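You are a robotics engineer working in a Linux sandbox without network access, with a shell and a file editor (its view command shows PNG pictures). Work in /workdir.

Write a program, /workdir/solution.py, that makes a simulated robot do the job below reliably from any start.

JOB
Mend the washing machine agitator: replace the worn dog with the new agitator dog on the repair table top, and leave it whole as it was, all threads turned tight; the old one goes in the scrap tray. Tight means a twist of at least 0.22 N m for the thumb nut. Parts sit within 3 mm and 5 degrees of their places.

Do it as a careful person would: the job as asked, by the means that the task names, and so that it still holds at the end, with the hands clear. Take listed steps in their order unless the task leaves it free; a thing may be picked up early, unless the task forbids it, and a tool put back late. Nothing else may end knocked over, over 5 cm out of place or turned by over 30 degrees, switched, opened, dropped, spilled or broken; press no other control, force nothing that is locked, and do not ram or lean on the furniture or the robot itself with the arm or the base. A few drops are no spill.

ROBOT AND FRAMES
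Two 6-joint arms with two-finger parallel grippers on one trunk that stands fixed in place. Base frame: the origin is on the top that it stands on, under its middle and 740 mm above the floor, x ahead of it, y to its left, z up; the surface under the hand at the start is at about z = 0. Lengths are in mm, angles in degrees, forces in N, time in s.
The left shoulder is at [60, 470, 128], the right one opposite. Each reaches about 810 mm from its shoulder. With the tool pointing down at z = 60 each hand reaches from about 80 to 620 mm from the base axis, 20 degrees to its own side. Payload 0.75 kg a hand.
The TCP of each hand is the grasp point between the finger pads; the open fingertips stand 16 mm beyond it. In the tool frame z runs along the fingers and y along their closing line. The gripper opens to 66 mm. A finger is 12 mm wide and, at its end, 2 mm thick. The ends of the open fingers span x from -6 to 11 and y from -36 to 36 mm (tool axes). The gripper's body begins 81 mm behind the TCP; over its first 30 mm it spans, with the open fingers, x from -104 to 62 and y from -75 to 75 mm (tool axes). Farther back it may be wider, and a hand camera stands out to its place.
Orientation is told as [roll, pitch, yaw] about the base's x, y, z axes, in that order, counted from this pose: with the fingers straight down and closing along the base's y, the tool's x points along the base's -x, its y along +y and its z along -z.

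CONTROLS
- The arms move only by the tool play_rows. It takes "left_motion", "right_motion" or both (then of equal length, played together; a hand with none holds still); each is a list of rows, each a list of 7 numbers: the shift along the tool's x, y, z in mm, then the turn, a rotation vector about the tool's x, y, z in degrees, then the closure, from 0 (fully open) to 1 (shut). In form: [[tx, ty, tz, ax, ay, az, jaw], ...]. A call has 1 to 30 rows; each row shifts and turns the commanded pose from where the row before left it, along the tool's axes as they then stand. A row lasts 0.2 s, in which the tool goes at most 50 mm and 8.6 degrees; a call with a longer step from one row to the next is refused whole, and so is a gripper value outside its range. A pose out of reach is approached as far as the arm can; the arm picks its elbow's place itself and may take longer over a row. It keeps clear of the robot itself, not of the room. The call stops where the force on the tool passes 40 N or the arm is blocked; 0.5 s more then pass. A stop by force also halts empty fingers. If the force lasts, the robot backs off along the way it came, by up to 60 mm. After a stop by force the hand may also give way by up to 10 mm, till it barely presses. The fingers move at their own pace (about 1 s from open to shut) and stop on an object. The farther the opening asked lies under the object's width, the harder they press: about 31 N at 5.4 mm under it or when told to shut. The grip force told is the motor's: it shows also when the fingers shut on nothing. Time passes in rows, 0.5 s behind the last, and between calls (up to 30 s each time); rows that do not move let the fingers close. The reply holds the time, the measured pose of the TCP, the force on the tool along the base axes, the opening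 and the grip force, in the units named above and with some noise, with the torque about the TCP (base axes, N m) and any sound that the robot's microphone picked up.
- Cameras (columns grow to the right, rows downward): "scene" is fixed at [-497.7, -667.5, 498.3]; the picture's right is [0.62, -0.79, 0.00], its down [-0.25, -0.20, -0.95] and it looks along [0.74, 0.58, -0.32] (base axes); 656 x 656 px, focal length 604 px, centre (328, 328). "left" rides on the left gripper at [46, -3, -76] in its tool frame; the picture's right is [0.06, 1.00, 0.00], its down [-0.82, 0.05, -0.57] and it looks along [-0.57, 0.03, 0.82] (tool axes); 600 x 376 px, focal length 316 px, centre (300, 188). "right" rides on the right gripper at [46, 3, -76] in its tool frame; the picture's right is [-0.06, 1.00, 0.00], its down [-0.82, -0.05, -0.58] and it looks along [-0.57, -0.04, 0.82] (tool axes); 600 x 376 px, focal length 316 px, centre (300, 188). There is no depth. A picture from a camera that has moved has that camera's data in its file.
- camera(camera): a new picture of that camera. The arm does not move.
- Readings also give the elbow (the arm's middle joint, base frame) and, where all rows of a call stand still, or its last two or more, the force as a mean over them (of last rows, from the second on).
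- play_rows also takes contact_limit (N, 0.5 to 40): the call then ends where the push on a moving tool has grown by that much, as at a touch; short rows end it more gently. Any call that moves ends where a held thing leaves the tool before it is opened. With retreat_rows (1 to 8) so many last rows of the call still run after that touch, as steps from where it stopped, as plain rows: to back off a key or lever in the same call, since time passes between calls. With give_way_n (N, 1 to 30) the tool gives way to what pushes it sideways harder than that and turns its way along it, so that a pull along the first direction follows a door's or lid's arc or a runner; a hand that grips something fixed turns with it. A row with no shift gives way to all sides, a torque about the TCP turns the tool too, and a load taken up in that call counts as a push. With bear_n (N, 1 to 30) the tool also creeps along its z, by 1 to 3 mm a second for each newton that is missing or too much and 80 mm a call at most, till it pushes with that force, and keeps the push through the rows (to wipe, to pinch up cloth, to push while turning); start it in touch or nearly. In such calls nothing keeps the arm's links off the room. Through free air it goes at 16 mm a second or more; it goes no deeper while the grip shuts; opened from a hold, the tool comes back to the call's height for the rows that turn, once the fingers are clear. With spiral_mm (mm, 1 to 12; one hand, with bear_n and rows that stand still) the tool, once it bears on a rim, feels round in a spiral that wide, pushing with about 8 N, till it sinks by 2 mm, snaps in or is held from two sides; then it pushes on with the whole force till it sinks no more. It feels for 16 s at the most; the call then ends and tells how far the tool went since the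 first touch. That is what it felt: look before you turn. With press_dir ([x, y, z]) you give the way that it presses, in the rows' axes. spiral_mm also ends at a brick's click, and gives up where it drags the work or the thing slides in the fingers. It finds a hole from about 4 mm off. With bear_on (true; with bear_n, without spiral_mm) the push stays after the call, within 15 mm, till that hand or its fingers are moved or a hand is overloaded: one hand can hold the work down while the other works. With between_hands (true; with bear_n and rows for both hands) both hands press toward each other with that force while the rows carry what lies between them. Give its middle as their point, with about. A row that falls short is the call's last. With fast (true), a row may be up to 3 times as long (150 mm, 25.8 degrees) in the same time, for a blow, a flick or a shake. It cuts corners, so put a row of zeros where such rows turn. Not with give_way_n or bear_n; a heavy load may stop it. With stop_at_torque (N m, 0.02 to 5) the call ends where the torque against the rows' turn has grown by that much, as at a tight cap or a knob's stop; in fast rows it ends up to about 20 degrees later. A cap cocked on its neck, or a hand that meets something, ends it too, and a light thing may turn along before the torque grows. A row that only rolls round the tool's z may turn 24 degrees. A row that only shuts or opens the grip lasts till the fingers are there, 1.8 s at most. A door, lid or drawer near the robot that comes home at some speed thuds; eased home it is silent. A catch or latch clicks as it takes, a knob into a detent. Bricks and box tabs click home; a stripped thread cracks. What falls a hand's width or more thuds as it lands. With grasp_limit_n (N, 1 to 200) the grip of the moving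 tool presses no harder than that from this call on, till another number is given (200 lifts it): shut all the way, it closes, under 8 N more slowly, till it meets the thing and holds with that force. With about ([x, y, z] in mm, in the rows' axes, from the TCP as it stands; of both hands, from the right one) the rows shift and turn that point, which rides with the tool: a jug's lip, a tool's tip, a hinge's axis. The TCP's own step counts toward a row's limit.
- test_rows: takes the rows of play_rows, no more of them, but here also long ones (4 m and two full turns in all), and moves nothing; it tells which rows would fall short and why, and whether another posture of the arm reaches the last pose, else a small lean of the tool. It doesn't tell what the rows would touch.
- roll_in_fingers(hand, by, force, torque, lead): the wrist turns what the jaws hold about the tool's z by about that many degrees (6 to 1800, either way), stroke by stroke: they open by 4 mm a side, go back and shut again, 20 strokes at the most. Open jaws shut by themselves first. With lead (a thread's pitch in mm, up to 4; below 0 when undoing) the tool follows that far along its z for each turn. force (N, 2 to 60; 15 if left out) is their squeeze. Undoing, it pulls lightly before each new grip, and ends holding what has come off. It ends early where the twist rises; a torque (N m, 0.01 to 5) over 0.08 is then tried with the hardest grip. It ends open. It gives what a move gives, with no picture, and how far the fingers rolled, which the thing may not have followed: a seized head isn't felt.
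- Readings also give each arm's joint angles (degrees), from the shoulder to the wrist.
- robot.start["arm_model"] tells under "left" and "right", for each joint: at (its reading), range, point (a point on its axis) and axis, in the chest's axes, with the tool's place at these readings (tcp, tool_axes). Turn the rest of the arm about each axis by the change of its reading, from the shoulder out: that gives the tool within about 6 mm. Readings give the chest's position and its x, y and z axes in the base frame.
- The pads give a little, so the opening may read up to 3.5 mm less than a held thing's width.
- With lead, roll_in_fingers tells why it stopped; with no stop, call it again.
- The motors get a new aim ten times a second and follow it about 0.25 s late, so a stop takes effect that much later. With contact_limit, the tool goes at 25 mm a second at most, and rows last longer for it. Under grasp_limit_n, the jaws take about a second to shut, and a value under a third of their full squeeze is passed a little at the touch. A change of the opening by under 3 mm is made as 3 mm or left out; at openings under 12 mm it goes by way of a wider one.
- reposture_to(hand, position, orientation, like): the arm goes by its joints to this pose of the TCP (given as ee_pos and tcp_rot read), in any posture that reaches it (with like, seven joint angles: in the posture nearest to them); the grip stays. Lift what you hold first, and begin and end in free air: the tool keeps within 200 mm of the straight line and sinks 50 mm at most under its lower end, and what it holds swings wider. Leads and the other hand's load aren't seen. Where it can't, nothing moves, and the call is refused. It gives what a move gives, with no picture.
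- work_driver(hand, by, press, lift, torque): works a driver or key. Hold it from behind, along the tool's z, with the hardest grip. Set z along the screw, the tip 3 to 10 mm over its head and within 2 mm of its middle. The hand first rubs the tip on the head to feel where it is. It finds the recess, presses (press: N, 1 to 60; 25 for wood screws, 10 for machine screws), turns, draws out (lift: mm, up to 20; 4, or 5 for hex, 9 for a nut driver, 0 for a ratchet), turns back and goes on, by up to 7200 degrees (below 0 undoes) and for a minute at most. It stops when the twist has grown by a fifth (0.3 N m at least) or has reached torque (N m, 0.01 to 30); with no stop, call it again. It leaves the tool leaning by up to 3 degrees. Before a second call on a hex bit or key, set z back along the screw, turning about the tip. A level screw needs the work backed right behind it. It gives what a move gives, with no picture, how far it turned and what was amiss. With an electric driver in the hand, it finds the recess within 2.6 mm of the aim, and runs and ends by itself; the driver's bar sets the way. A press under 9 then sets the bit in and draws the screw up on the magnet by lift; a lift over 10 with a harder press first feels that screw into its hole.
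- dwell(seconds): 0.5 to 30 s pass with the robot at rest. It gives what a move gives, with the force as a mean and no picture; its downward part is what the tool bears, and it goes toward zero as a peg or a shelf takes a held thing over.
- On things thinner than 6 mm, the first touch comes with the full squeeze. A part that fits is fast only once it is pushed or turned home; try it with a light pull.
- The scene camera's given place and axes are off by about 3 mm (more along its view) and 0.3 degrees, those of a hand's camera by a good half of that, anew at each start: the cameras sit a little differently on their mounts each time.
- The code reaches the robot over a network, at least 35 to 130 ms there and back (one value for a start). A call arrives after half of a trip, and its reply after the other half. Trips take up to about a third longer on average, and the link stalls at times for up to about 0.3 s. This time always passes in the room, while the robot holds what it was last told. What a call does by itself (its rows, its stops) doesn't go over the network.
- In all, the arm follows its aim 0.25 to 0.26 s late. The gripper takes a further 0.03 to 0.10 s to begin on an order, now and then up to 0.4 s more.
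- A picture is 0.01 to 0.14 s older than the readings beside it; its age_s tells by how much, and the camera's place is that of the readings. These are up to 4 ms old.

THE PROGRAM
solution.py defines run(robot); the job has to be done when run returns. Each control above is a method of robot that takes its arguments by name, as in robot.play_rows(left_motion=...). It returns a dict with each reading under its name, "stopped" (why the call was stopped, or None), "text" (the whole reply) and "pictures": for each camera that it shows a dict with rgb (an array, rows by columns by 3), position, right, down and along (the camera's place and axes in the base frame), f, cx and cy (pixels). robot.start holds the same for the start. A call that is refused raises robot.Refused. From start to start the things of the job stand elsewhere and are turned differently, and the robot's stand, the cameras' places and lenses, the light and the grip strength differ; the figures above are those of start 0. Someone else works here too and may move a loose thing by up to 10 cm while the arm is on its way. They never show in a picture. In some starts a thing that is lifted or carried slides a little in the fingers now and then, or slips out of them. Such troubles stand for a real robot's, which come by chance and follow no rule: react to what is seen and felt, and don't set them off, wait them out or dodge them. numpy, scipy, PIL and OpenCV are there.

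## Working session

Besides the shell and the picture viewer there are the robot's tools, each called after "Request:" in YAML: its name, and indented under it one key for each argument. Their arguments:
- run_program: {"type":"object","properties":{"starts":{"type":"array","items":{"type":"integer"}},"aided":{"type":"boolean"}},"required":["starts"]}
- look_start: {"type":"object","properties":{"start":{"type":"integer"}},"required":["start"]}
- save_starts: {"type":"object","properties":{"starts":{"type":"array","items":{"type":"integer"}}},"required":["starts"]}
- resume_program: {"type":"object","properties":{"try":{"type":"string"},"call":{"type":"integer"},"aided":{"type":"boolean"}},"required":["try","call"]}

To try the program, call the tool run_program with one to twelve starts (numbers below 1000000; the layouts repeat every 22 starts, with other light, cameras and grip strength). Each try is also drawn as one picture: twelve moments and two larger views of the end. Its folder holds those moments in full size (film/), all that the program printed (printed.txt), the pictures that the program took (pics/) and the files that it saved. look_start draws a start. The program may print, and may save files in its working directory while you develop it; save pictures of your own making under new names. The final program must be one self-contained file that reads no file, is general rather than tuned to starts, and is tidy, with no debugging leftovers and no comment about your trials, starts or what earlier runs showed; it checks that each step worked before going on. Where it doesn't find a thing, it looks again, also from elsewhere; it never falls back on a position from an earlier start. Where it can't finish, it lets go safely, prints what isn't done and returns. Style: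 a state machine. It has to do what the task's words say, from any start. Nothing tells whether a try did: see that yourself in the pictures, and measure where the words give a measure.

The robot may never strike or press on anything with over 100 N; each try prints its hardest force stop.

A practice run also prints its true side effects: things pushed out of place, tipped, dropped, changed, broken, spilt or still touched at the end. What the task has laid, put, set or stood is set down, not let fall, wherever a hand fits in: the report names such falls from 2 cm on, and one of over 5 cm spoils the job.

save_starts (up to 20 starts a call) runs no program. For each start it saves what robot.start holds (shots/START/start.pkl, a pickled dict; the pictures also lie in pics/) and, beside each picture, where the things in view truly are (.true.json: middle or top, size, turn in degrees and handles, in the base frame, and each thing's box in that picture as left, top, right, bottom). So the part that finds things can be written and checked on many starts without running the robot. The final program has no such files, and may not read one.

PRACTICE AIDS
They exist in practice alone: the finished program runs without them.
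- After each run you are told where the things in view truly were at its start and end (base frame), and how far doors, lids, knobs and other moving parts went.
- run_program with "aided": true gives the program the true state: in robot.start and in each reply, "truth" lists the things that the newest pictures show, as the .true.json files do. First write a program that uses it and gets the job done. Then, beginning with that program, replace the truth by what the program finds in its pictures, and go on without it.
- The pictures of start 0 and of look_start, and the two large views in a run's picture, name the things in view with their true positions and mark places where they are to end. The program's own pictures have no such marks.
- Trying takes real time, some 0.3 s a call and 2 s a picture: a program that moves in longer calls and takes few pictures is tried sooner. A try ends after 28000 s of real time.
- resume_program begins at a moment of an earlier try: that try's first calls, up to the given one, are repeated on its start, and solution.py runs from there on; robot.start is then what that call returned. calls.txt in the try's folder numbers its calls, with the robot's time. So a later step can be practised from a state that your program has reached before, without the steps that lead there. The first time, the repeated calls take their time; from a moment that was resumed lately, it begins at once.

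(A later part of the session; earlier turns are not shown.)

```bash
cd /workdir && cat src/f_calibration.py src/g_room.py
```

```text
# ---------------------------------------------------------------- calibration

Sighting = collections.namedtuple('Sighting', 'arm joints seen stand weight')
LIKELY_ERRORS = np.array([1, 1, 1, 3, 1.5, 2.5, 1.5, 1.5, 3, 0.2, 0.2, 0.2])


class Calibration:
    """Learns the errors of joints and cameras from pictures of the agitator, which stands upright on the table."""

    def __init__(self, arms):
        self.arms = arms
        self.stands, self.sightings = [], []

    def add(self, view, shape):
        """Takes in a picture of the shape at its latest stand; tells whether it showed the shape well."""
        view.place()
        stand, slack = self.stands[-1], (80, 80, 40, 5, 5, 1)
        if len(view.edges(shape, stand)[0]) < 250:
            return False
        far = stand
        for across, up, tilts, blur in ((span(80, 10), span(25, 25), span(6, 6), 5),
                                        (span(14, 7), span(24, 12), span(6, 3), 3),
                                        (span(6, 3), span(10, 5), span(3, 1.5), 1.5)):
            steps = lattice(across, across, up, tilts, tilts, [0])
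            steps[:, :3] += np.cross([0, 0, 150], np.radians(steps[:, 3:]))
            far = view.search(shape, far, steps, blur)
        near = view.search(shape, stand, shifts(6, 1.5, 6, 2), 1)
        fit = max((view.refine(shape, guess, stand, slack, windows=(5, 4, 3, 3, 2, 1.5, 1.5))
                   for guess in (far, near)), key=lambda fit: fit.edges)
        if fit.edges < 0.58 or not fit.good:
            return False
        blur = 0.3 + 0.4 * view.grain(shape, stand)
        doubt = inv(fit.information[:5, :5] + np.eye(5) / 900) * 4 + np.diag([blur, blur, blur, 0.15, 0.15]) ** 2
        self.sightings.append(Sighting(view.arm, view.joints, inv(view.pose) @ fit.pose, len(self.stands) - 1,
                                       np.linalg.cholesky(inv(doubt)).T))
        self.solve()
        return True

    def misses(self, unknowns):
        stands, misses = unknowns[24:].reshape(-1, 2), []
        for arm, errors in zip(self.arms, unknowns[:24].reshape(2, 12)):
            arm.errors = errors
            misses.append(errors / LIKELY_ERRORS)
            own = [sighting[1:] for sighting in self.sightings if sighting.arm is arm]
            if own:
                joints, seen, stand, weights = map(np.array, zip(*own))
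                poses = arm.tool(joints) @ arm.eye @ seen
                miss = np.c_[poses[:, :2, 3] - stands[stand], poses[:, 2, 3], np.degrees(poses[:, 1::-1, 2]) * [-1, 1]]
                misses.append((weights @ miss[..., None]).ravel())
        return np.concatenate(misses)

    def solve(self):
        unknowns = np.concatenate([arm.errors for arm in self.arms] + [stand[:2, 3] for stand in self.stands])
        for loss in ('soft_l1', 'cauchy'):
            unknowns = least_squares(self.misses, unknowns, loss=loss, f_scale=2.5, max_nfev=25).x
        self.misses(unknowns)
        self.stands = [upright(*place) for place in unknowns[24:].reshape(-1, 2)]
# ---------------------------------------------------------------- the things on the table

CLEAR_OF_STUD = 222.  # the height of a part's bottom when it is lifted off the agitator
HOVER = 35.  # how far above its aim a hand pauses to look
LEANS = np.unique(np.outer([-1, 1], [0, 15, 30, 40, 47, 53, 60, 75, 90, 110, 130]))
TABLE = lattice(np.arange(-60, 760, 20), span(700, 20), [0])


class Thing:
    """Its shape is what a camera sees, its bulk what an arm keeps away from. It has a pose while it is known to
    stand on the table. It is sought at each of the yaws, or as it was turned, then fitted by each of its sides,
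    give or take twirl. Its flanks are its poses when it has fallen on its side."""

    sides, flanks = (0,), ()

    def __init__(self, name, shape, bulk, radius, yaws=None, twirl=0.):
        self.name, self.shape, self.bulk, self.radius, self.yaws, self.twirl = name, shape, bulk, radius, yaws, twirl
        self.pose = None


class Part(Thing):
    """The fingers open to opening, take it at the height grip and then read width. On the agitator its bottom lies
    at the height seat, give or take the play, and it meets nothing above the height gate."""

    play, likeness = shifts(0, 1, 9, 0.25), 0.4

    def __init__(self, name, shape, radius, height, grip, width, opening, seat, gate):
        super().__init__(name, shape, Shape(rings=[(0, radius, 0, height)]), radius)
        self.grip, self.width, self.opening, self.seat, self.gate = grip, width, opening, shift(z=seat), gate
        self.hull = np.vstack([[0, 0, 0], circle(radius, 0, 30)[::2, :3], circle(radius, 0.7 * height, 30)[::2, :3]])
        self.grasps, self.skews = np.arange(0, 360, 30), np.zeros(12)
        self.seated_holds, self.berth = self.holds(self.grasps), None
        if height > radius:
            self.flanks = shift(z=[radius]) @ turn(1, 90) @ shift(z=-height / 2)

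    def holds(self, yaws, leans=(0,)):
        """Its poses in the frame of a tool that grips it at these yaws and leans."""
        yaw, lean = lattice(yaws, leans).T
        height = self.grip - 9 + 3 * np.sin(np.radians(2 * abs(lean))).clip(0)
        return inv(shift(z=height) @ turn(2, yaw) @ turn(1, lean) @ DOWN @ shift(z=-9))

    def loose_holds(self, pose):
        """All holds by which it may be taken up from the pose, and what speaks against each. Lying on its side, it
        is taken a little higher; a big part leaves the fingers no room beyond 75 degrees."""
        leans = LEANS[(abs(LEANS) <= 75) | (self.radius < 20)]
        sunk = inv(pose) @ shift(z=-4 * lies(pose)) @ pose
        return self.holds(self.grasps + self.skews, leans) @ sunk, np.repeat(abs(self.skews) / 4, len(leans))


class Dog(Part):
    """In its pocket it is held upright with the camera outside, or leaning out with the camera inside. Off the table
    it may be taken somewhat askew, if need be."""

    play = shifts(1.5, 0.5)

    def __init__(self, name, shape, sides, likeness):
        super().__init__(name, shape, radius=12, height=22, grip=27, width=17.3, opening=32, seat=112, gate=121)
        self.sides, self.likeness, self.seat, self.twirl = sides, likeness, POCKETS[0], 45
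        self.grasps, self.skews = lattice(np.arange(0, 360, 90), [0, -17, 17]).T
        self.flanks = shift(z=9) @ turn(1, 90) @ turn(2, sides) @ shift(z=-11)
        self.seated_holds = np.vstack([self.holds([180]), self.holds([0], [30])])


class Agitator:
    """The base, turned as its carrier is, with the parts that are on it."""

    name, radius, yaws, sides, flanks = 'agitator', 110, None, (0,), ()

    def __init__(self, *parts):
        self.parts, self.pose = list(parts), None

    def has(self, name):
        return any(part.name == name for part in self.parts)

    def without(self, *left_out):
        """What shows of it, but for the dog that is changed; the sleeve hides the carrier, and the cup the nut."""
        hidden = ['new dog', 'worn dog'] + ['nut'] * self.has('cup')
        shown = [part.shape.at(part.seat) for part in self.parts if part not in left_out and part.name not in hidden]
        return sum(shown, BASE + (STUD if self.has('sleeve') else CARRIER))

    @property
    def shape(self):
        return self.without()

    @property
    def bulk(self):
        base = Shape(rings=[(0, 110, 0, 22), (0, 88, 0, 42), (0, 62, 0, 60), (0, 42, 0, 134), (0, 25, 0, 210)])
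        return sum((part.bulk.at(part.seat) for part in self.parts), base)

    @property
    def twirl(self):
        return 0 if self.has('sleeve') else 45


Move = collections.namedtuple('Move', 'effort arm hold goal')


class Room:
    """What is known of the things on the table, and where that lets the arms go."""

    def __init__(self):
        self.cup = Part('cup', CUP, radius=42, height=73, grip=71, width=28, opening=54, seat=161, gate=185)
        self.nut = Part('nut', NUT, radius=17, height=18, grip=20, width=32.5, opening=48, seat=176, gate=213)
        self.retainer = Part('retainer', RETAINER, radius=45, height=20, grip=24, width=38.4, opening=51, seat=156,
                             gate=213)
        self.sleeve = Part('sleeve', SLEEVE, radius=62, height=96, grip=99, width=46.2, opening=66, seat=60, gate=140)
        self.worn_dog = Dog('worn dog', WORN_DOG, sides=(0, 90), likeness=0.4)
        self.new_dog = Dog('new dog', NEW_DOG, sides=(0, 90, 180, 270), likeness=0.65)
        self.agitator = Agitator(self.worn_dog, self.sleeve, self.retainer, self.nut, self.cup)
        self.tray = Thing('scrap tray', TRAY, block((-65, 65), (-50, 50), 0, 22), 65, range(0, 180, 30), 23)
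        self.leaflet = Thing('leaflet', LEAFLET, LEAFLET, 210, range(-120, -59, 10), 8)
        self.clutter = TABLE[:1]  # the points of the table that were not seen to be bare
        self.table, self.wall = TABLE, 560.  # the points of the table, and how far ahead the wall behind it stands

    @staticmethod
    def bare(views):
        return np.max([view.sample(view.tone(WOOD), view.pixels(TABLE)[None])[0] for view in views], 0) > 0.1

    def note_table(self, views):
        """The table ends where hardly any wood is seen."""
        inside, bare = np.ones(len(TABLE), bool), self.bare(views)
        for along in TABLE.T[:2]:
            lines, counts = np.unique(along[bare], return_counts=True)
            lines = lines[counts > counts.max() / 4]
            inside &= (along >= lines.min()) & (along <= lines.max())
        self.table, self.wall = TABLE[inside], TABLE[inside, 0].max() - 10

    def note_clutter(self, views):
        self.clutter = TABLE[~self.bare(views) & (apart(shift(*TABLE.T), self.agitator.pose) > 150)]

    def standing(self, *ignored):
        things = (self.agitator, self.tray, self.leaflet, self.cup, self.nut, self.retainer, self.sleeve,
                  self.worn_dog, self.new_dog)
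        return [thing for thing in things if thing.pose is not None and thing not in ignored]

    def place_of(self, part):
        return self.agitator.pose @ part.seat if part in self.agitator.parts else part.pose

    def blockers(self, view, *ignored):
        """The shapes that may hide something from the view, with their poses."""
        load = [(view.arm.load.shape, view.tool @ view.arm.hold)] if view.arm.load else []
        return FIXTURES + load + [(thing.shape, thing.pose) for thing in self.standing(*ignored)]

    def distance(self, points, *ignored):
        bulks = FIXTURES + [(thing.bulk, thing.pose) for thing in self.standing(*ignored)]
        return np.min([self.wall - points[..., 0], *(bulk.distance(carry(inv(at), points)) for bulk, at in bulks)], 0)

    def clearance(self, arm, joints, gap, *ignored, load=None, low=1.):
        """How near each posture comes to anything. The height of the fingers' ends counts low times over."""
        middles, radii = arm.balls(joints, gap, load)
        table = (middles[..., 2] - radii) * np.where(radii < 15, low, 1) + 5 * (radii > 0)
        return np.minimum(self.distance(middles, *ignored) - radii, table).min(-1)

    def effort(self, arm, tools, gap, *ignored):
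        """How awkward each pose of the tool is; infinite where the arm cannot take it."""
        joints = arm.solve(tools)
        leeway = arm.leeway(joints)
        room = np.zeros(leeway.shape)
        room[leeway > 0] = self.clearance(arm, joints[leeway > 0], gap, *ignored, low=8)
        effort = (3 * ramp(leeway, 14, 0) ** 2 + 10 * ramp(room, 45, 5) ** 2 + abs(joints[..., 5]) / 600
                  + (180 - tilt_of(tools)) / 20 + 3 * ramp(tilt_of(tools), 150, 125) ** 2)
        return np.where(room > 5, effort, np.inf)

    @staticmethod
    def hover(pose, hold):
        """Where the tool waits above a pose of a part: on the agitator, clear of the stud."""
        height = pose[..., 2, 3] * ~lies(pose)
        return shift(z=np.maximum(HOVER, (CLEAR_OF_STUD - height) * (height > 45))) @ pose @ inv(hold)

    def handling(self, arm, part, poses, holds, *ignored):
        """For each pose of the part and each hold, the effort of taking it up or setting it down there."""
        poses = poses[:, None]
        return np.maximum(*(self.effort(arm, tools, part.opening, part, *ignored)
                            for tools in (poses @ inv(holds), self.hover(poses, holds))))

    def spots(self, part, step=25):
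        """Bare places on the table for the part, and how cramped each is."""
        places = lattice(np.arange(40, 520, step), span(610, step), [0])
        room = np.minimum(self.distance(places, part), cKDTree(self.clutter).query(places)[0]) - part.radius
        poses = shift(*places[room > 16].T)[:, None] @ turn(2, np.arange(0, 360, 60))
        return poses.reshape(-1, 4, 4), np.repeat(4 * ramp(room[room > 16], 70, 16) ** 2, 6)

    def plan(self, arms, part, goals, costs=0., within=None):
        """The next move that brings the part to one of the goals within the tray or the agitator, or on the table;
        where no hand can do it in one, a move to a spot on the way. A hand that holds the part goes on with it."""
        on_stud, moves, ways = part in self.agitator.parts and part is not self.cup, [], []
        for arm in arms:
            if arm.load is part:
                holds, take = arm.hold[None], np.zeros(1)
            elif any(other.load is part for other in arms):
                continue
            else:
                holds, take = (part.seated_holds, 0) if on_stud else part.loose_holds(self.place_of(part))
                take = take + self.handling(arm, part, self.place_of(part)[None], holds, self.support(part))[0]
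            holds, take = holds[take < np.inf], take[take < np.inf]
            if len(holds):
                ways.append((arm, holds, take))
                effort = take + self.finish(arm, part, goals, holds, within) + np.reshape(costs, (-1, 1))
                moves.append(cheapest(effort, arm, holds, goals))
        if within and all(move.effort > 9 for move in moves):
            spots, onward = self.spots(part, 45)
            every = part.holds(np.unique(part.grasps), span(30, 30))
            onward = onward + apart(spots, goals[0]) / 200
            onward = onward + np.min([(self.handling(arm, part, spots, every)
                                       + self.finish(arm, part, goals, every, within).min(0)).min(1)
                                      for arm in arms], 0)
            spots, onward = spots[onward < np.inf], onward[onward < np.inf]
            for arm, holds, take in ways:
                effort = take + self.handling(arm, part, spots, holds) + onward[:, None] + 5
                moves.append(cheapest(effort, arm, holds, spots))
        return best_of(moves, f'no hand can bring the {part.name} to its place')

    def righting(self, arms, part):
        """The goals for a part that lies on its side, and their costs: upright, or else lying more handily."""
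        spots, costs = self.spots(part, 45)
        costs += apart(spots, part.pose) / 100
        lying = spots @ shift(*-carry(part.pose, part.shape.skin[:, :3]).mean(0)[:2]) @ part.pose
        holds = part.holds(np.unique(part.grasps), (-47, 47))
        onward = np.min([self.handling(arm, part, lying, holds).min(1) for arm in arms], 0)
        return np.vstack([spots, lying[onward < np.inf]]), np.r_[costs, (costs + onward + 12)[onward < np.inf]]

    def support(self, part):
        """What the part stands in."""
        if part in self.agitator.parts:
            return self.agitator
        return self.tray if apart(part.pose, self.tray.pose) < 50 else None

    def finish(self, arm, part, goals, holds, within):
        """The effort of each goal with each hold; on the agitator only holds like the part's seated ones will do."""
        effort = self.handling(arm, part, goals, holds, within)
        if within is self.agitator:
            axes = np.einsum('hij,sij->hs', holds[:, :3, :3], part.seated_holds[:, :3, :3])
            effort[:, axes.max(1) < 1 + 2 * np.cos(np.radians(14))] = np.inf
        return effort

    def seating(self, arm, part):
        """The easiest way for the arm to hold the part on its seat."""
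        goals = (self.agitator.pose @ part.seat)[None]
        effort = self.handling(arm, part, goals, part.seated_holds, self.agitator)
        return best_of([cheapest(effort, arm, part.seated_holds, goals)], f'no hand can reach the {part.name}')

    def track(self, goal):
        """The poses of the agitator on its straight way to the goal."""
        start = self.agitator.pose
        return nudge(start, np.linspace(0, 1, 7)[:, None] * offset(goal, start) * [1, 1, 0, 0, 0, 0])

    def hauling(self, arms, part, goal):
        """The best way to slide the agitator by the part straight to the goal."""
        poses, holds = self.track(goal) @ part.seat, part.holds(np.arange(0, 360, 15), span(40, 10))
        return best_of([cheapest(self.handling(arm, part, poses, holds, self.agitator).max(0, keepdims=True), arm,
                                 holds, [goal]) for arm in arms], 'no hand can slide the agitator')

    def workplace(self, arms):
        """The arm that is to work on the agitator, where that should stand for it, and where its parts will wait."""
        home, options = self.agitator.pose, []
        for arm in arms:
            poses = nudge(home, shifts(280, 10))
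            poses = poses[self.distance(poses[:, :3, 3], self.agitator) > self.agitator.radius + 16]
            effort = self.handling(arm, self.sleeve, poses @ self.sleeve.seat, self.sleeve.holds(span(120, 120)),
                                   self.agitator).min(1) + apart(poses, home) / 70 + (apart(poses, home) > 0)
            poses, effort = poses[effort < np.inf], effort[effort < np.inf]
            # All round the stud the hand must have room, and but for the wrist's roll reach the pockets.
            pockets = turn(2, np.arange(0, 360, 30)) @ POCKETS[0] @ inv(self.worn_dog.seated_holds[0])
            joints = arm.solve(poses[:, None] @ pockets)
            leeway = arm.leeway(joints * [1, 1, 1, 1, 1, 0]).min(1)
            room = self.clearance(arm, joints, self.nut.opening, self.agitator).min(1)
            effort += 4 * ramp(leeway, 8, 0) ** 2 + 6 * ramp(room, 45, 10) ** 2
            options += [(effort[i], arm, poses[i]) for i in np.flatnonzero((leeway > 1) & (room > 10))]
        tried, plans = [], []
        for effort, arm, pose in sorted(options, key=lambda option: option[0]):
            if len(plans) < 4 and len(tried) < 20 and all(apart(pose, other) > 35 for other in tried):
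                tried.append(pose)
                room = self.distance(self.track(pose)[:, :3, 3], self.agitator) - self.agitator.radius
                if room.min() < min(12, room[0] - 1):
                    continue
                with contextlib.suppress(Blocked):
                    effort += sum(self.hauling(arms, part, pose).effort for part in (self.nut, self.cup)) / 2
                    carrying, berths = self.rehearse(arms, arm, pose)
                    plans.append((effort + 6 * ramp(room[1:].min(), 60, 10) ** 2 + carrying / 3, arm, pose, berths))
        if not plans:
            raise Failure('there is no place where a hand can work on the agitator')
        return min(plans, key=lambda plan: plan[0])[1:]

    def rehearse(self, arms, worker, pose):
        """The effort of all the carrying if the agitator stood at the pose, and the parts' berths. The biggest part
        chooses first; the middle of the table stays free for passing things from hand to hand. The cup comes off
        before the agitator is slid, so it must wait out of the way."""
        room, effort, berths = copy.deepcopy(self), 0., {}
        track = self.track(pose)
        for part in (room.sleeve, room.retainer, room.nut, room.cup):
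            room.agitator.pose = track[0 if part is room.cup else -1]
            spots, costs = room.spots(part)
            costs += (3 * ramp(abs(spots[:, 1, 3]), 240, 80) + 4 * ramp(apart(spots, room.new_dog.pose), 170, 70)
                      + apart(spots, pose) / 300)
            if part is room.cup:
                costs += np.minimum(room.handling(worker, part, spots, part.seated_holds[::3]).min(1), 10)
                costs[apart(spots[:, None], track).min(1) < room.agitator.radius + part.radius + 25] = np.inf
            move = room.plan(arms if part is room.cup else [worker], part, spots[costs < np.inf], costs[costs < np.inf])
            room.agitator.parts.remove(part)
            part.pose, berths[part.name], effort = move.goal, move.goal, effort + move.effort
        room.agitator.pose = pose
        effort += room.plan(arms, room.worn_dog, *room.scrap(), room.tray).effort
        return effort + room.plan(arms, room.new_dog, pose @ POCKETS, 0, room.agitator).effort, berths

    def seek(self, thing, shape, views):
        """All places for the thing, and how well the colours there agree with the shape's in the views."""
        step = np.clip(thing.radius / 4, 8, 20)
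        places = lattice(np.arange(-60, self.wall, step), span(700, step), [0])
        places = places[self.distance(places, thing) > 0]
        yaws = thing.yaws or [0 if thing.pose is None else yaw_of(thing.pose)]
        middles, scores = places + [0, 0, shape.skin[:, 2].mean()], np.zeros((len(places), len(yaws)))
        poses = shift(*places.T)[:, None] @ turn(2, yaws)
        for view in views:
            eye = view.pose[:3, 3]
            behind = eye + (middles - eye) * eye[2] / (eye[2] - middles[:, 2:])
            seen = view.open_to(behind, shift(), self.blockers(view, thing))
            seen &= norm(view.pixels(middles) - view.centre, axis=1) < 450
            scores[seen] += view.colour(shape, poses[seen].reshape(-1, 4, 4)).clip(0).reshape(-1, len(yaws))
        return poses.reshape(-1, 4, 4), scores.ravel()

    def scrap(self):
        places = lattice([-20, 0, 20], [0], [4], np.arange(0, 360, 30))
        return self.tray.pose @ upright(*places.T), abs(places[:, 0]) / 20

    def vantage(self, arm, thing, point, distances, tried, lowest=110., aim=17.):
        """The effort and pose of the tool for a good look at the point, unlike those from the postures tried."""
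        yaw, lean, distance = lattice(np.arange(0, 360, 20), span(45, 15), distances).T
        sight = arm.eye[:3, 3] + distance[:, None] * turn(1, -aim)[:3, 2]
        tools = shift(*point) @ turn(2, yaw) @ turn(1, lean) @ DOWN @ shift(*-sight.T)
        joints, eyes = arm.solve(tools), (tools @ arm.eye)[:, None, :3, 3]
        effort = self.effort(arm, tools, WIDEST) + distance / 100 + 5 * ramp(abs(joints[:, 3]), 35, 60)
        effort += 10 * (self.distance(point + (eyes - point) * np.linspace(0.1, 1, 16)[:, None], thing).min(1) < 5)
        for other in tried:
            effort += 8 * ramp(norm((joints - other) * [1, 1, 1, 1.5, 1.5, 0.5], axis=1), 80, 0)
        effort = np.where((tools[:, 2, 3] > lowest) & (effort < np.inf), effort, np.inf)
        return effort.min(), tools[effort.argmin()]

    def route(self, arm, goal):
        """The legs of a way to the goal: straight there if that is clear, else up or in, across, and down."""
        def detours(pose):
            out = pose[:2, 3] - arm.shoulder[:2, 3]
            straight = shift(*pose[:3, 3]) @ turn(2, yaw_of(pose)) @ DOWN
            for height, radius in lattice([0, 160, 270, 315, 350, 400], [900, 420, 320, 220]):
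                step = [*out * (min(radius / norm(out), 1) - 1), max(height - pose[2, 3], 0)]
                if any(step):
                    yield shift(*step) @ (pose if radius > 500 else straight)

        def safety(legs):
            path = np.vstack([arm.joints, *legs])
            if arm.leeway(path).min() < min(0, *arm.leeway(path[[0, -1]]) - 0.5):
                return -np.inf
            path = np.linspace(path[:-1], path[1:], 2).reshape(-1, 6)
            path = np.vstack([path, (path[:len(path) // 2] + path[len(path) // 2:]) / 2])
            places = arm.tool(path)[:, :3, 3]
            ends = np.minimum(*(norm(places - pose[:3, 3], axis=1) for pose in (start, goal)))
            room = self.clearance(arm, path, arm.gap, load=arm.load)
            return min((room + np.maximum(28 - 0.15 * ends, 0)).min(), 30)

        start = arm.pose
        if safety([arm.arc(start, goal)]) >= 30:
            return [arm.arc(start, goal)]
        ups = [(start, [])] + [(via, [arm.line(start, via)]) for via in detours(start)]
        downs = [(goal, [])] + [(via, [arm.line(via, goal)]) for via in detours(goal)]
        ups, downs = ([(via, legs) for via, legs in ends if not legs or arm.leeway(legs[0]).min() > -1]
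                      for ends in (ups, downs))
        ways = sorted((up + [arm.arc(top, far)] + down for top, up in ups for far, down in downs),
                      key=lambda legs: sum(map(len, legs)) + 2 * len(legs))
        best = (12, None)
        for legs in ways:
            best = max(best, (safety(legs), legs), key=lambda way: way[0])
            if best[0] >= 30:
                break
        if not best[1]:
            raise Blocked(f'there is no clear way for the {arm.side} arm')
        return best[1]


def cheapest(efforts, arm, holds, goals):
    """The move of least effort, from a table of goals by holds."""
    if not efforts.size:
        return Move(np.inf, arm, None, None)
    goal, hold = np.unravel_index(efforts.argmin(), efforts.shape)
    return Move(efforts[goal, hold], arm, holds[hold], goals[goal])


def best_of(moves, trouble):
    if all(move.effort == np.inf for move in moves):
        raise Blocked(trouble)
    return min(moves, key=lambda move: move.effort)
```

```bash
cd /workdir && cat src/h_scout.py src/i_fitter.py
```

```text
# ---------------------------------------------------------------- moving about and looking

class Scout:
    """Finds the things and keeps track of them. Only one arm at a time is away from its rest."""

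    def __init__(self, robot):
        self.arms = [Arm(robot, side) for side in ('left', 'right')]
        self.room = Room()
        self.agitator = self.room.agitator
        self.calibration = Calibration(self.arms)

    def fly(self, arm, goal):
        for leg in self.room.route(arm, goal):
            arm.follow(leg)

    def rest(self, arm):
        goal = upright(260, 470 * arm.sign, 360) @ DOWN
        if norm(offset(arm.pose, goal)[:3]) > 50:
            self.fly(arm, goal)

    def travel(self, arm, goal):
        for other in self.arms:
            if other is not arm:
                self.rest(other)
        self.fly(arm, goal)

    def sweep(self, arm):
        """Looks all round from high up, and learns the table's colour."""
        views = []
        for yaw in arm.sign * np.arange(105, -196, -60):
            self.travel(arm, upright(245, 250 * arm.sign, 350, yaw) @ shift(-80) @ DOWN)
            views.append(arm.look())
        near = TABLE[(abs(TABLE[:, 0] - 220) < 230) & (abs(TABLE[:, 1]) < 550)]
        hues = np.vstack([view.sample(view.hues(), view.pixels(near)[None])[0][view.shows(near, ())] for view in views])
        hues = hues[hues[:, 2] > np.median(hues[:, 2]) - 0.7]
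        arm.wood = np.median(hues[hues[:, 0] > np.percentile(hues[:, 0], 40)], 0).astype(np.float32)
        return views

    def guess(self, thing, shape, views):
        poses, scores = self.room.seek(thing, shape, views)
        thing.pose = poses[scores.argmax()]

    def learn(self, views):
        """Calibrates on the views that show most of the agitator first; those that fail get a second turn."""
        shape, stand = self.agitator.shape, self.calibration.stands[-1]
        views = sorted(views, key=lambda view: -len(view.edges(shape, stand)[0]))
        for _ in range(min(len(views), 2)):
            views = [view for view in views if not self.calibration.add(view, shape)]
        self.agitator.pose = self.calibration.stands[-1]
        return len(views)

    def circle_agitator(self, arm, count, lowest):
        """Calibrates the arm on count views of the agitator from postures as unlike as may be."""
        views = []
        while count:
            if len(views) == 10:
                raise Failure(f'the {arm.side} camera cannot make out the agitator')
            middle, tried = self.agitator.pose[:3, 3] + [0, 0, 130], [view.joints for view in views]
            self.travel(arm, self.room.vantage(arm, self.agitator, middle, (250, 320, 410, 530, 680), tried, lowest)[1])
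            views.append(arm.look())
            count -= not self.learn(views[-1:])
        return views

    def look_at(self, thing, point, distance, views):
        """A view of the point, by the hand that is best placed, unlike the earlier views."""
        lowest = 320 if thing in (self.agitator, self.room.leaflet) else 140
        options = []
        for arm in self.arms:
            tried = [view.joints for view in views if view.arm is arm]
            options.append((*self.room.vantage(arm, thing, point, distance * np.array([1, 1.3, 1.7, 2.2]), tried,
                                               lowest), arm))
        effort, pose, arm = min(options, key=lambda option: option[0])
        if effort == np.inf:
            return None
        self.travel(arm, pose)
        return arm.look()

    def sight(self, view, thing, guess, reach, turned=True, flanks=()):
        """Takes the thing's pose from the view; tells whether the view showed it within reach of the guess, or lying
        there on one of the flanks."""
        blockers, twirl = self.room.blockers(view, thing), max(thing.twirl, 15 * lies(guess))
        sides, twirl = (thing.sides, twirl) if turned else ([0], min(twirl, 4))
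        fits = [view.find(thing.shape, guess @ turn(2, side), reach, twirl, blockers) for side in sides]
        fit = max(fits, key=lambda fit: fit.merit + 0.08 * (fit is fits[0]))
        if fit.edges < 0.75:
            fits = [fit] + [view.find(thing.shape, upright(*guess[:2, 3], 0, yaw) @ flank, reach, 23, blockers)
                            for flank in flanks for yaw in range(0, 360, 45)]
            fit = max(fits, key=lambda fit: fit.merit + 0.1 * (fit is fits[0]))
        if fit.good:
            thing.pose = settled(fit.pose)
        return fit.good

    def inspect(self, arm, thing, turned=True):
        """Measures the thing afresh from where the arm stands; unless it may be turned, its yaw is nearly known."""
        view = arm.look()
        if not self.sight(view, thing, thing.pose, 14, turned):
            raise Lost(thing, 'is not where it was')
        return view

    def locate(self, thing, earlier=()):
        """Finds the thing by its colours, and makes sure by a close look. As long as it does not show, the hands
        look at what they have not seen of the table, nearest first to where it was."""
        origin = upright(250, 0) if thing.pose is None else thing.pose
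        middle, views, refuted = thing.shape.skin[:, :3].mean(0), [], []
        unseen = self.room.table[np.argsort(apart(shift(*self.room.table.T), origin))]
        unseen = unseen[self.room.distance(unseen, thing) > 15]

        def likeliest():
            poses, scores = self.room.seek(thing, thing.shape, [*earlier, *views])
            scores *= sum(apart(poses, pose) < 30 for pose in refuted) < 2
            return poses[scores.argmax()] if scores.max() > 0.2 else None

        guess, flanks = (likeliest(), ()) if earlier else (origin, thing.flanks)
        while len(views) < 14 and len(unseen):
            if guess is None:
                view = self.look_at(thing, unseen[0], 350, views)
                unseen = unseen[norm(unseen - unseen[0], axis=1) > 60]
            else:
                view = self.look_at(thing, carry(guess, middle[None])[0], 150 + 1.5 * thing.radius, views)
                refuted.append(guess)
            if view:
                views.append(view)
                unseen = unseen[~view.shows(unseen, self.room.blockers(view, thing))]
                if guess is not None and self.sight(view, thing, guess, 12 + thing.radius / 2, True, flanks):
                    return views
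            guess = likeliest()
        raise Failure(f'the {thing.name} cannot be found')

    def gauge(self, view, part):
        """How far the part lies above its place on the agitator, or None if it is not there."""
        place, blockers = self.agitator.pose @ part.seat, [(self.agitator.without(part), self.agitator.pose)]
        pose = view.search(part.shape, place, part.play, 0.5, blockers, span(part.twirl / 15, 3))
        fit = view.refine(part.shape, pose, pose, (1, 1, 0.3, 1, 1, 0.1 + part.twirl / 15), blockers)
        return pose[2, 3] - place[2, 3] if fit.good and fit.edges > part.likeness else None

    def behold(self, arm):
        """Measures how the load lies in the fingers, where it may have slid down; tells whether that was seen."""
        view, part = arm.look(), arm.load
        before, steps = view.tool @ arm.hold, lattice(span(3, 1), span(1, 1), [0], [0], [0], [0])
        poses = (shift(z=np.arange(-18, 5))[:, None] @ view.tool @ twist(steps) @ arm.hold).reshape(-1, 4, 4)
        pose = poses[np.argmax(view.scores(part.shape, poses, before, 1) - norm(offset(poses, before), axis=1) / 300)]
        expected = shift(z=min(pose[2, 3] - before[2, 3] + 2, 0)) @ before
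        fit = view.refine(part.shape, pose, expected, (3, 1, 2, 0.5, 1.5, 0.1 + part.twirl / 45), axes=view.tool)
        if fit.good:
            arm.hold = inv(view.tool) @ fit.pose
        return fit.good

    def mounted(self, part):
        """Looks from several sides whether the part is on the agitator, and notes what was seen."""
        agitator, place, views = self.agitator, self.agitator.pose @ part.seat, []
        others = [other for other in agitator.parts if other is not part]
        agitator.parts, part.pose = others + [part], None
        for _ in range(3):
            view = self.look_at(agitator, place[:3, 3], 220, views)
            if view and self.sight(view, agitator, agitator.pose, 20) and self.gauge(view, part) is not None:
                return True
            views += [view] if view else []
        agitator.parts, part.pose = others, upright(*place[:2, 3], yaw=yaw_of(place))
        return False
# ---------------------------------------------------------------- handling the parts

PITCH = 1.25  # of the stud's thread
NUT_DOWN, NUT_LOOSE = 176., 183.  # the height of the nut when it is tight, and when it lies on the thread's end
FIRM_TWIST = 0.46  # N m, as read: the 0.22 asked for, the wrist's friction and a margin
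PROBES = 1.3 * np.array([(0, 0), (1, 0), (-1, 0), (0, 1), (0, -1), (1, 1), (-1, -1), (1, -1), (-1, 1), (2, 0), (-2, 0)])


class Fitter(Scout):
    """Takes parts up, carries them, and sets them down or in."""

    def holder(self, part):
        return self.agitator if part in self.agitator.parts else part

    def approach(self, part, plan):
        """Takes hold of the part as the plan says. The plan is made anew till a look from above bears it out."""
        for _ in range(4):
            move, place = plan(), self.room.place_of(part)
            move.arm.grip(part.opening)
            self.travel(move.arm, self.room.hover(place, move.hold))
            self.inspect(move.arm, self.holder(part))
            if abs(offset(self.room.place_of(part), place)).max() < 8:
                break
        arm, grasp = move.arm, self.room.place_of(part) @ inv(move.hold)
        arm.go(shift(z=28) @ grasp)
        arm.settle(shift(z=28) @ grasp, 1.5, 3)
        if arm.lower(grasp, 7) > 5:
            raise Lost(self.holder(part), 'stops the open fingers')
        self.inspect(arm, self.holder(part), turned=False)
        self.clasp(arm, part, move.hold)
        return arm

    def clasp(self, arm, part, hold):
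        place = self.room.place_of(part)
        if abs(offset(place @ inv(hold), arm.pose)).max() > 12:
            raise Lost(self.holder(part), 'has moved')
        arm.settle(place @ inv(hold), 0.7)
        arm.grip(0)
        if abs(arm.gap - part.width) > 5:
            raise Lost(part, 'was missed by the fingers')
        arm.load, arm.hold = part, shift(*(inv(arm.pose) @ place - hold)[:3, 3] * [1, 0, 1]) @ hold

    def lift(self, arm):
        """Draws the gripped part up, slowly at first; tells whether it came loose."""
        part = arm.load
        goal = self.room.hover(arm.pose @ arm.hold, arm.hold)
        if not arm.pull(LIGHT_PULL if part is self.room.nut else 25):
            return False
        if part in self.agitator.parts:
            self.agitator.parts.remove(part)
        part.pose = None
        arm.go(shift(z=8) @ arm.pose, 3, touching=True)
        arm.go(goal, 12)
        self.behold(arm)
        return True

    def take(self, part, plan):
        arm = self.approach(part, plan)
        if not self.lift(arm):
            raise Lost(part, 'is stuck')
        return arm

    def release(self, arm):
        """Opens the fingers without a jerk and takes them straight up."""
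        part, goal = arm.load, self.room.hover(arm.pose @ arm.hold, arm.hold)
        arm.relax()
        arm.grip(part.opening)
        arm.go(goal, 12)

    def set_down(self, arm, place):
        """A place that turns out to be blocked is not chosen again."""
        part = arm.load
        try:
            self.travel(arm, self.room.hover(place, arm.hold))
            self.behold(arm)
            goal = place @ inv(arm.hold)
            arm.go(shift(z=18) @ goal)
            if arm.lower(shift(z=-15) @ goal, 3) > 27:
                raise Blocked(f'the {part.name} meets something above the table')
        except Blocked:
            self.room.clutter = np.vstack([self.room.clutter, place[:3, 3]])
            raise
        part.pose = settled(arm.pose @ arm.hold)
        self.release(arm)
        self.inspect(arm, part)

    def put_aside(self, arm):
        """Sets the load down on a free spot near its berth, or else near the hand."""
        part = arm.load
        spots, cramped = self.room.spots(part)
        costs = cramped / 4 + apart(spots, arm.pose if part.berth is None else part.berth) / 20
        self.set_down(arm, self.room.plan([arm], part, spots, costs).goal)

    def stand_up(self, part):
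        """A part that lies on its side is taken with the hand leaning one way, and set down leaning the other."""
        for _ in range(3):
            if lies(part.pose):
                plan = functools.partial(self.room.plan, self.arms, part, *self.room.righting(self.arms, part))
                self.set_down(self.take(part, plan), plan().goal)

    def fetch(self, part, goals, within):
        """Gets the part into a hand that can bring it to one of the goals, passing it by the table if need be."""
        def plan():
            return self.room.plan(self.arms, part, *goals(), within)

        for _ in range(4):
            if not any(arm.load for arm in self.arms):
                self.take(part, plan)
            move = plan()
            if apart(move.goal, within.pose) < 40:
                return move.arm
            self.set_down(move.arm, move.goal)
        raise Failure(f'the {part.name} cannot be brought to the {within.name}')

    def insert(self, arm, part, high):
        """Lowers the part onto the agitator till it rests at most high above its seat; where it meets a rim, it is
        tried again a little to the side. Only a dog is small enough to leave the agitator in view."""
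        def aim(x=0., y=0.):
            if not self.behold(arm):
                raise Lost(part, 'lies askew in the fingers')
            return self.agitator.pose @ part.seat @ inv(arm.hold) @ shift(x, y)

        gate = shift(z=part.gate - part.seat[2, 3])
        self.travel(arm, self.room.hover(self.agitator.pose @ part.seat, arm.hold))
        arm.go(gate @ aim(), 12)
        for probe in PROBES:
            if isinstance(part, Dog):
                self.inspect(arm, self.agitator)
            goal = aim(*probe)
            arm.settle(gate @ goal, 0.5, 6)
            height = arm.lower(shift(z=-8) @ goal, 2.5 if part.radius < 40 else 3.5) - 8
            if height < -4:
                raise Lost(self.agitator, f'is not under the {part.name}')
            if height < high:
                self.agitator.parts.append(part)
                return height
            arm.rise((gate @ goal - arm.pose)[2, 3], 6)
        raise Lost(self.agitator, f'does not take the {part.name}')

    def press_cup(self, arm):
        """Pushes the gripped cup down, ever harder, till it snaps home."""
        start = arm.pose
        for depth in range(3, 31, 3):
            arm.follow(arm.solve(shift(z=-depth) @ start)[None], touching=True)
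            if 'snap' in arm.heard or arm.lift > 27:
                return

    def slide(self, part, goal):
        """Slides the whole agitator along the table by the part. The hand trails, so it aims beyond the goal."""
        for _ in range(5):
            if apart(self.agitator.pose, goal) < 5:
                return
            for arm in self.arms:
                arm.heard.clear()
            arm = self.approach(part, lambda: self.room.hauling(self.arms, part, goal))
            end = shift(*offset(goal, self.agitator.pose)[:2]) @ arm.pose
            start, aim = arm.pose, shift(z=-1.5) @ end
            try:
                for _ in range(4):
                    arm.go(aim, 8, touching=True)
                    if apart(arm.pose, end) < 1:
                        break
                    aim = shift(*offset(end, arm.pose)[:2] * 0.8) @ aim
            finally:
                self.agitator.pose = shift(*offset(arm.pose, start)[:2]) @ self.agitator.pose
            if 'pop' in arm.heard:
                arm.relax()
                self.press_cup(arm)
            self.release(arm)
            self.inspect(arm, self.agitator)
        raise Failure('the agitator does not slide into place')

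    def nut_hold(self, arm, roll):
        """The move by which the arm holds the nut on the stud with its wrist at that roll."""
        nut = self.room.nut
        holds = nut.holds(np.arange(0, 360, 5))
        rolls = arm.solve(self.agitator.pose @ nut.seat @ inv(holds))[:, 5]
        return cheapest(abs(rolls - roll)[None], arm, holds, [None])

    def regrip_nut(self, arm, roll):
        """Lets the nut go, rolls the wrist, and takes the nut again where it is seen; tells its height."""
        nut = self.room.nut
        arm.relax()
        arm.grip(nut.opening)
        arm.spin(roll - arm.joints[5])
        height = self.gauge(self.inspect(arm, self.agitator), nut)
        if height is None:
            raise Lost(nut, 'is not seen on the stud')
        nut.seat = shift(z=height) @ nut.seat
        self.clasp(arm, nut, nut.holds([yaw_of(arm.pose) - yaw_of(self.agitator.pose)])[0])
        return nut.seat[2, 3]

    def turn_nut(self, arm, angle, press, **options):
        """Turns the gripped nut, bearing on it by press; tells whether a stop ended that."""
        nut, roll = self.room.nut, arm.joints[5]
        arm.go(shift(z=-press) @ arm.pose, touching=True)
        stopped = arm.spin(angle, angle * PITCH / 360, **options)
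        nut.seat = shift(z=max(nut.seat[2, 3] - (arm.joints[5] - roll) * PITCH / 360, NUT_DOWN))
        return stopped

    def tighten_nut(self, arm):
        """Turns the nut on by small steps, bearing on it so that the base stays; tells whether the twist got firm."""
        self.turn_nut(arm, 20, 4, step=2.5)
        for _ in range(5):
            if arm.torque < FIRM_TWIST:
                arm.spin(7, step=2.5)
        return arm.torque > FIRM_TWIST - 0.07

    def free(self, arm):
        """Leaves the hand open and clear of everything; a loose part in it is set down."""
        part = arm.load
        if part and arm.gap < part.width - 6:
            arm.load = None
            if part not in self.agitator.parts:
                part.pose = upright(*arm.pose[:2, 3], yaw=yaw_of(arm.pose @ arm.hold))
        elif part in self.agitator.parts:
            self.release(arm)
        if not arm.load and arm.gap < 60:
            arm.grip(arm.gap + 12)
        floor = CLEAR_OF_STUD if apart(arm.pose, self.agitator.pose) < 110 else HOVER
        drop = floor + (arm.load.grip if arm.load else 40) - arm.pose[2, 3]
        if drop > 0:
            arm.rise(drop, 10)
        if arm.load:
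            self.put_aside(arm)
```

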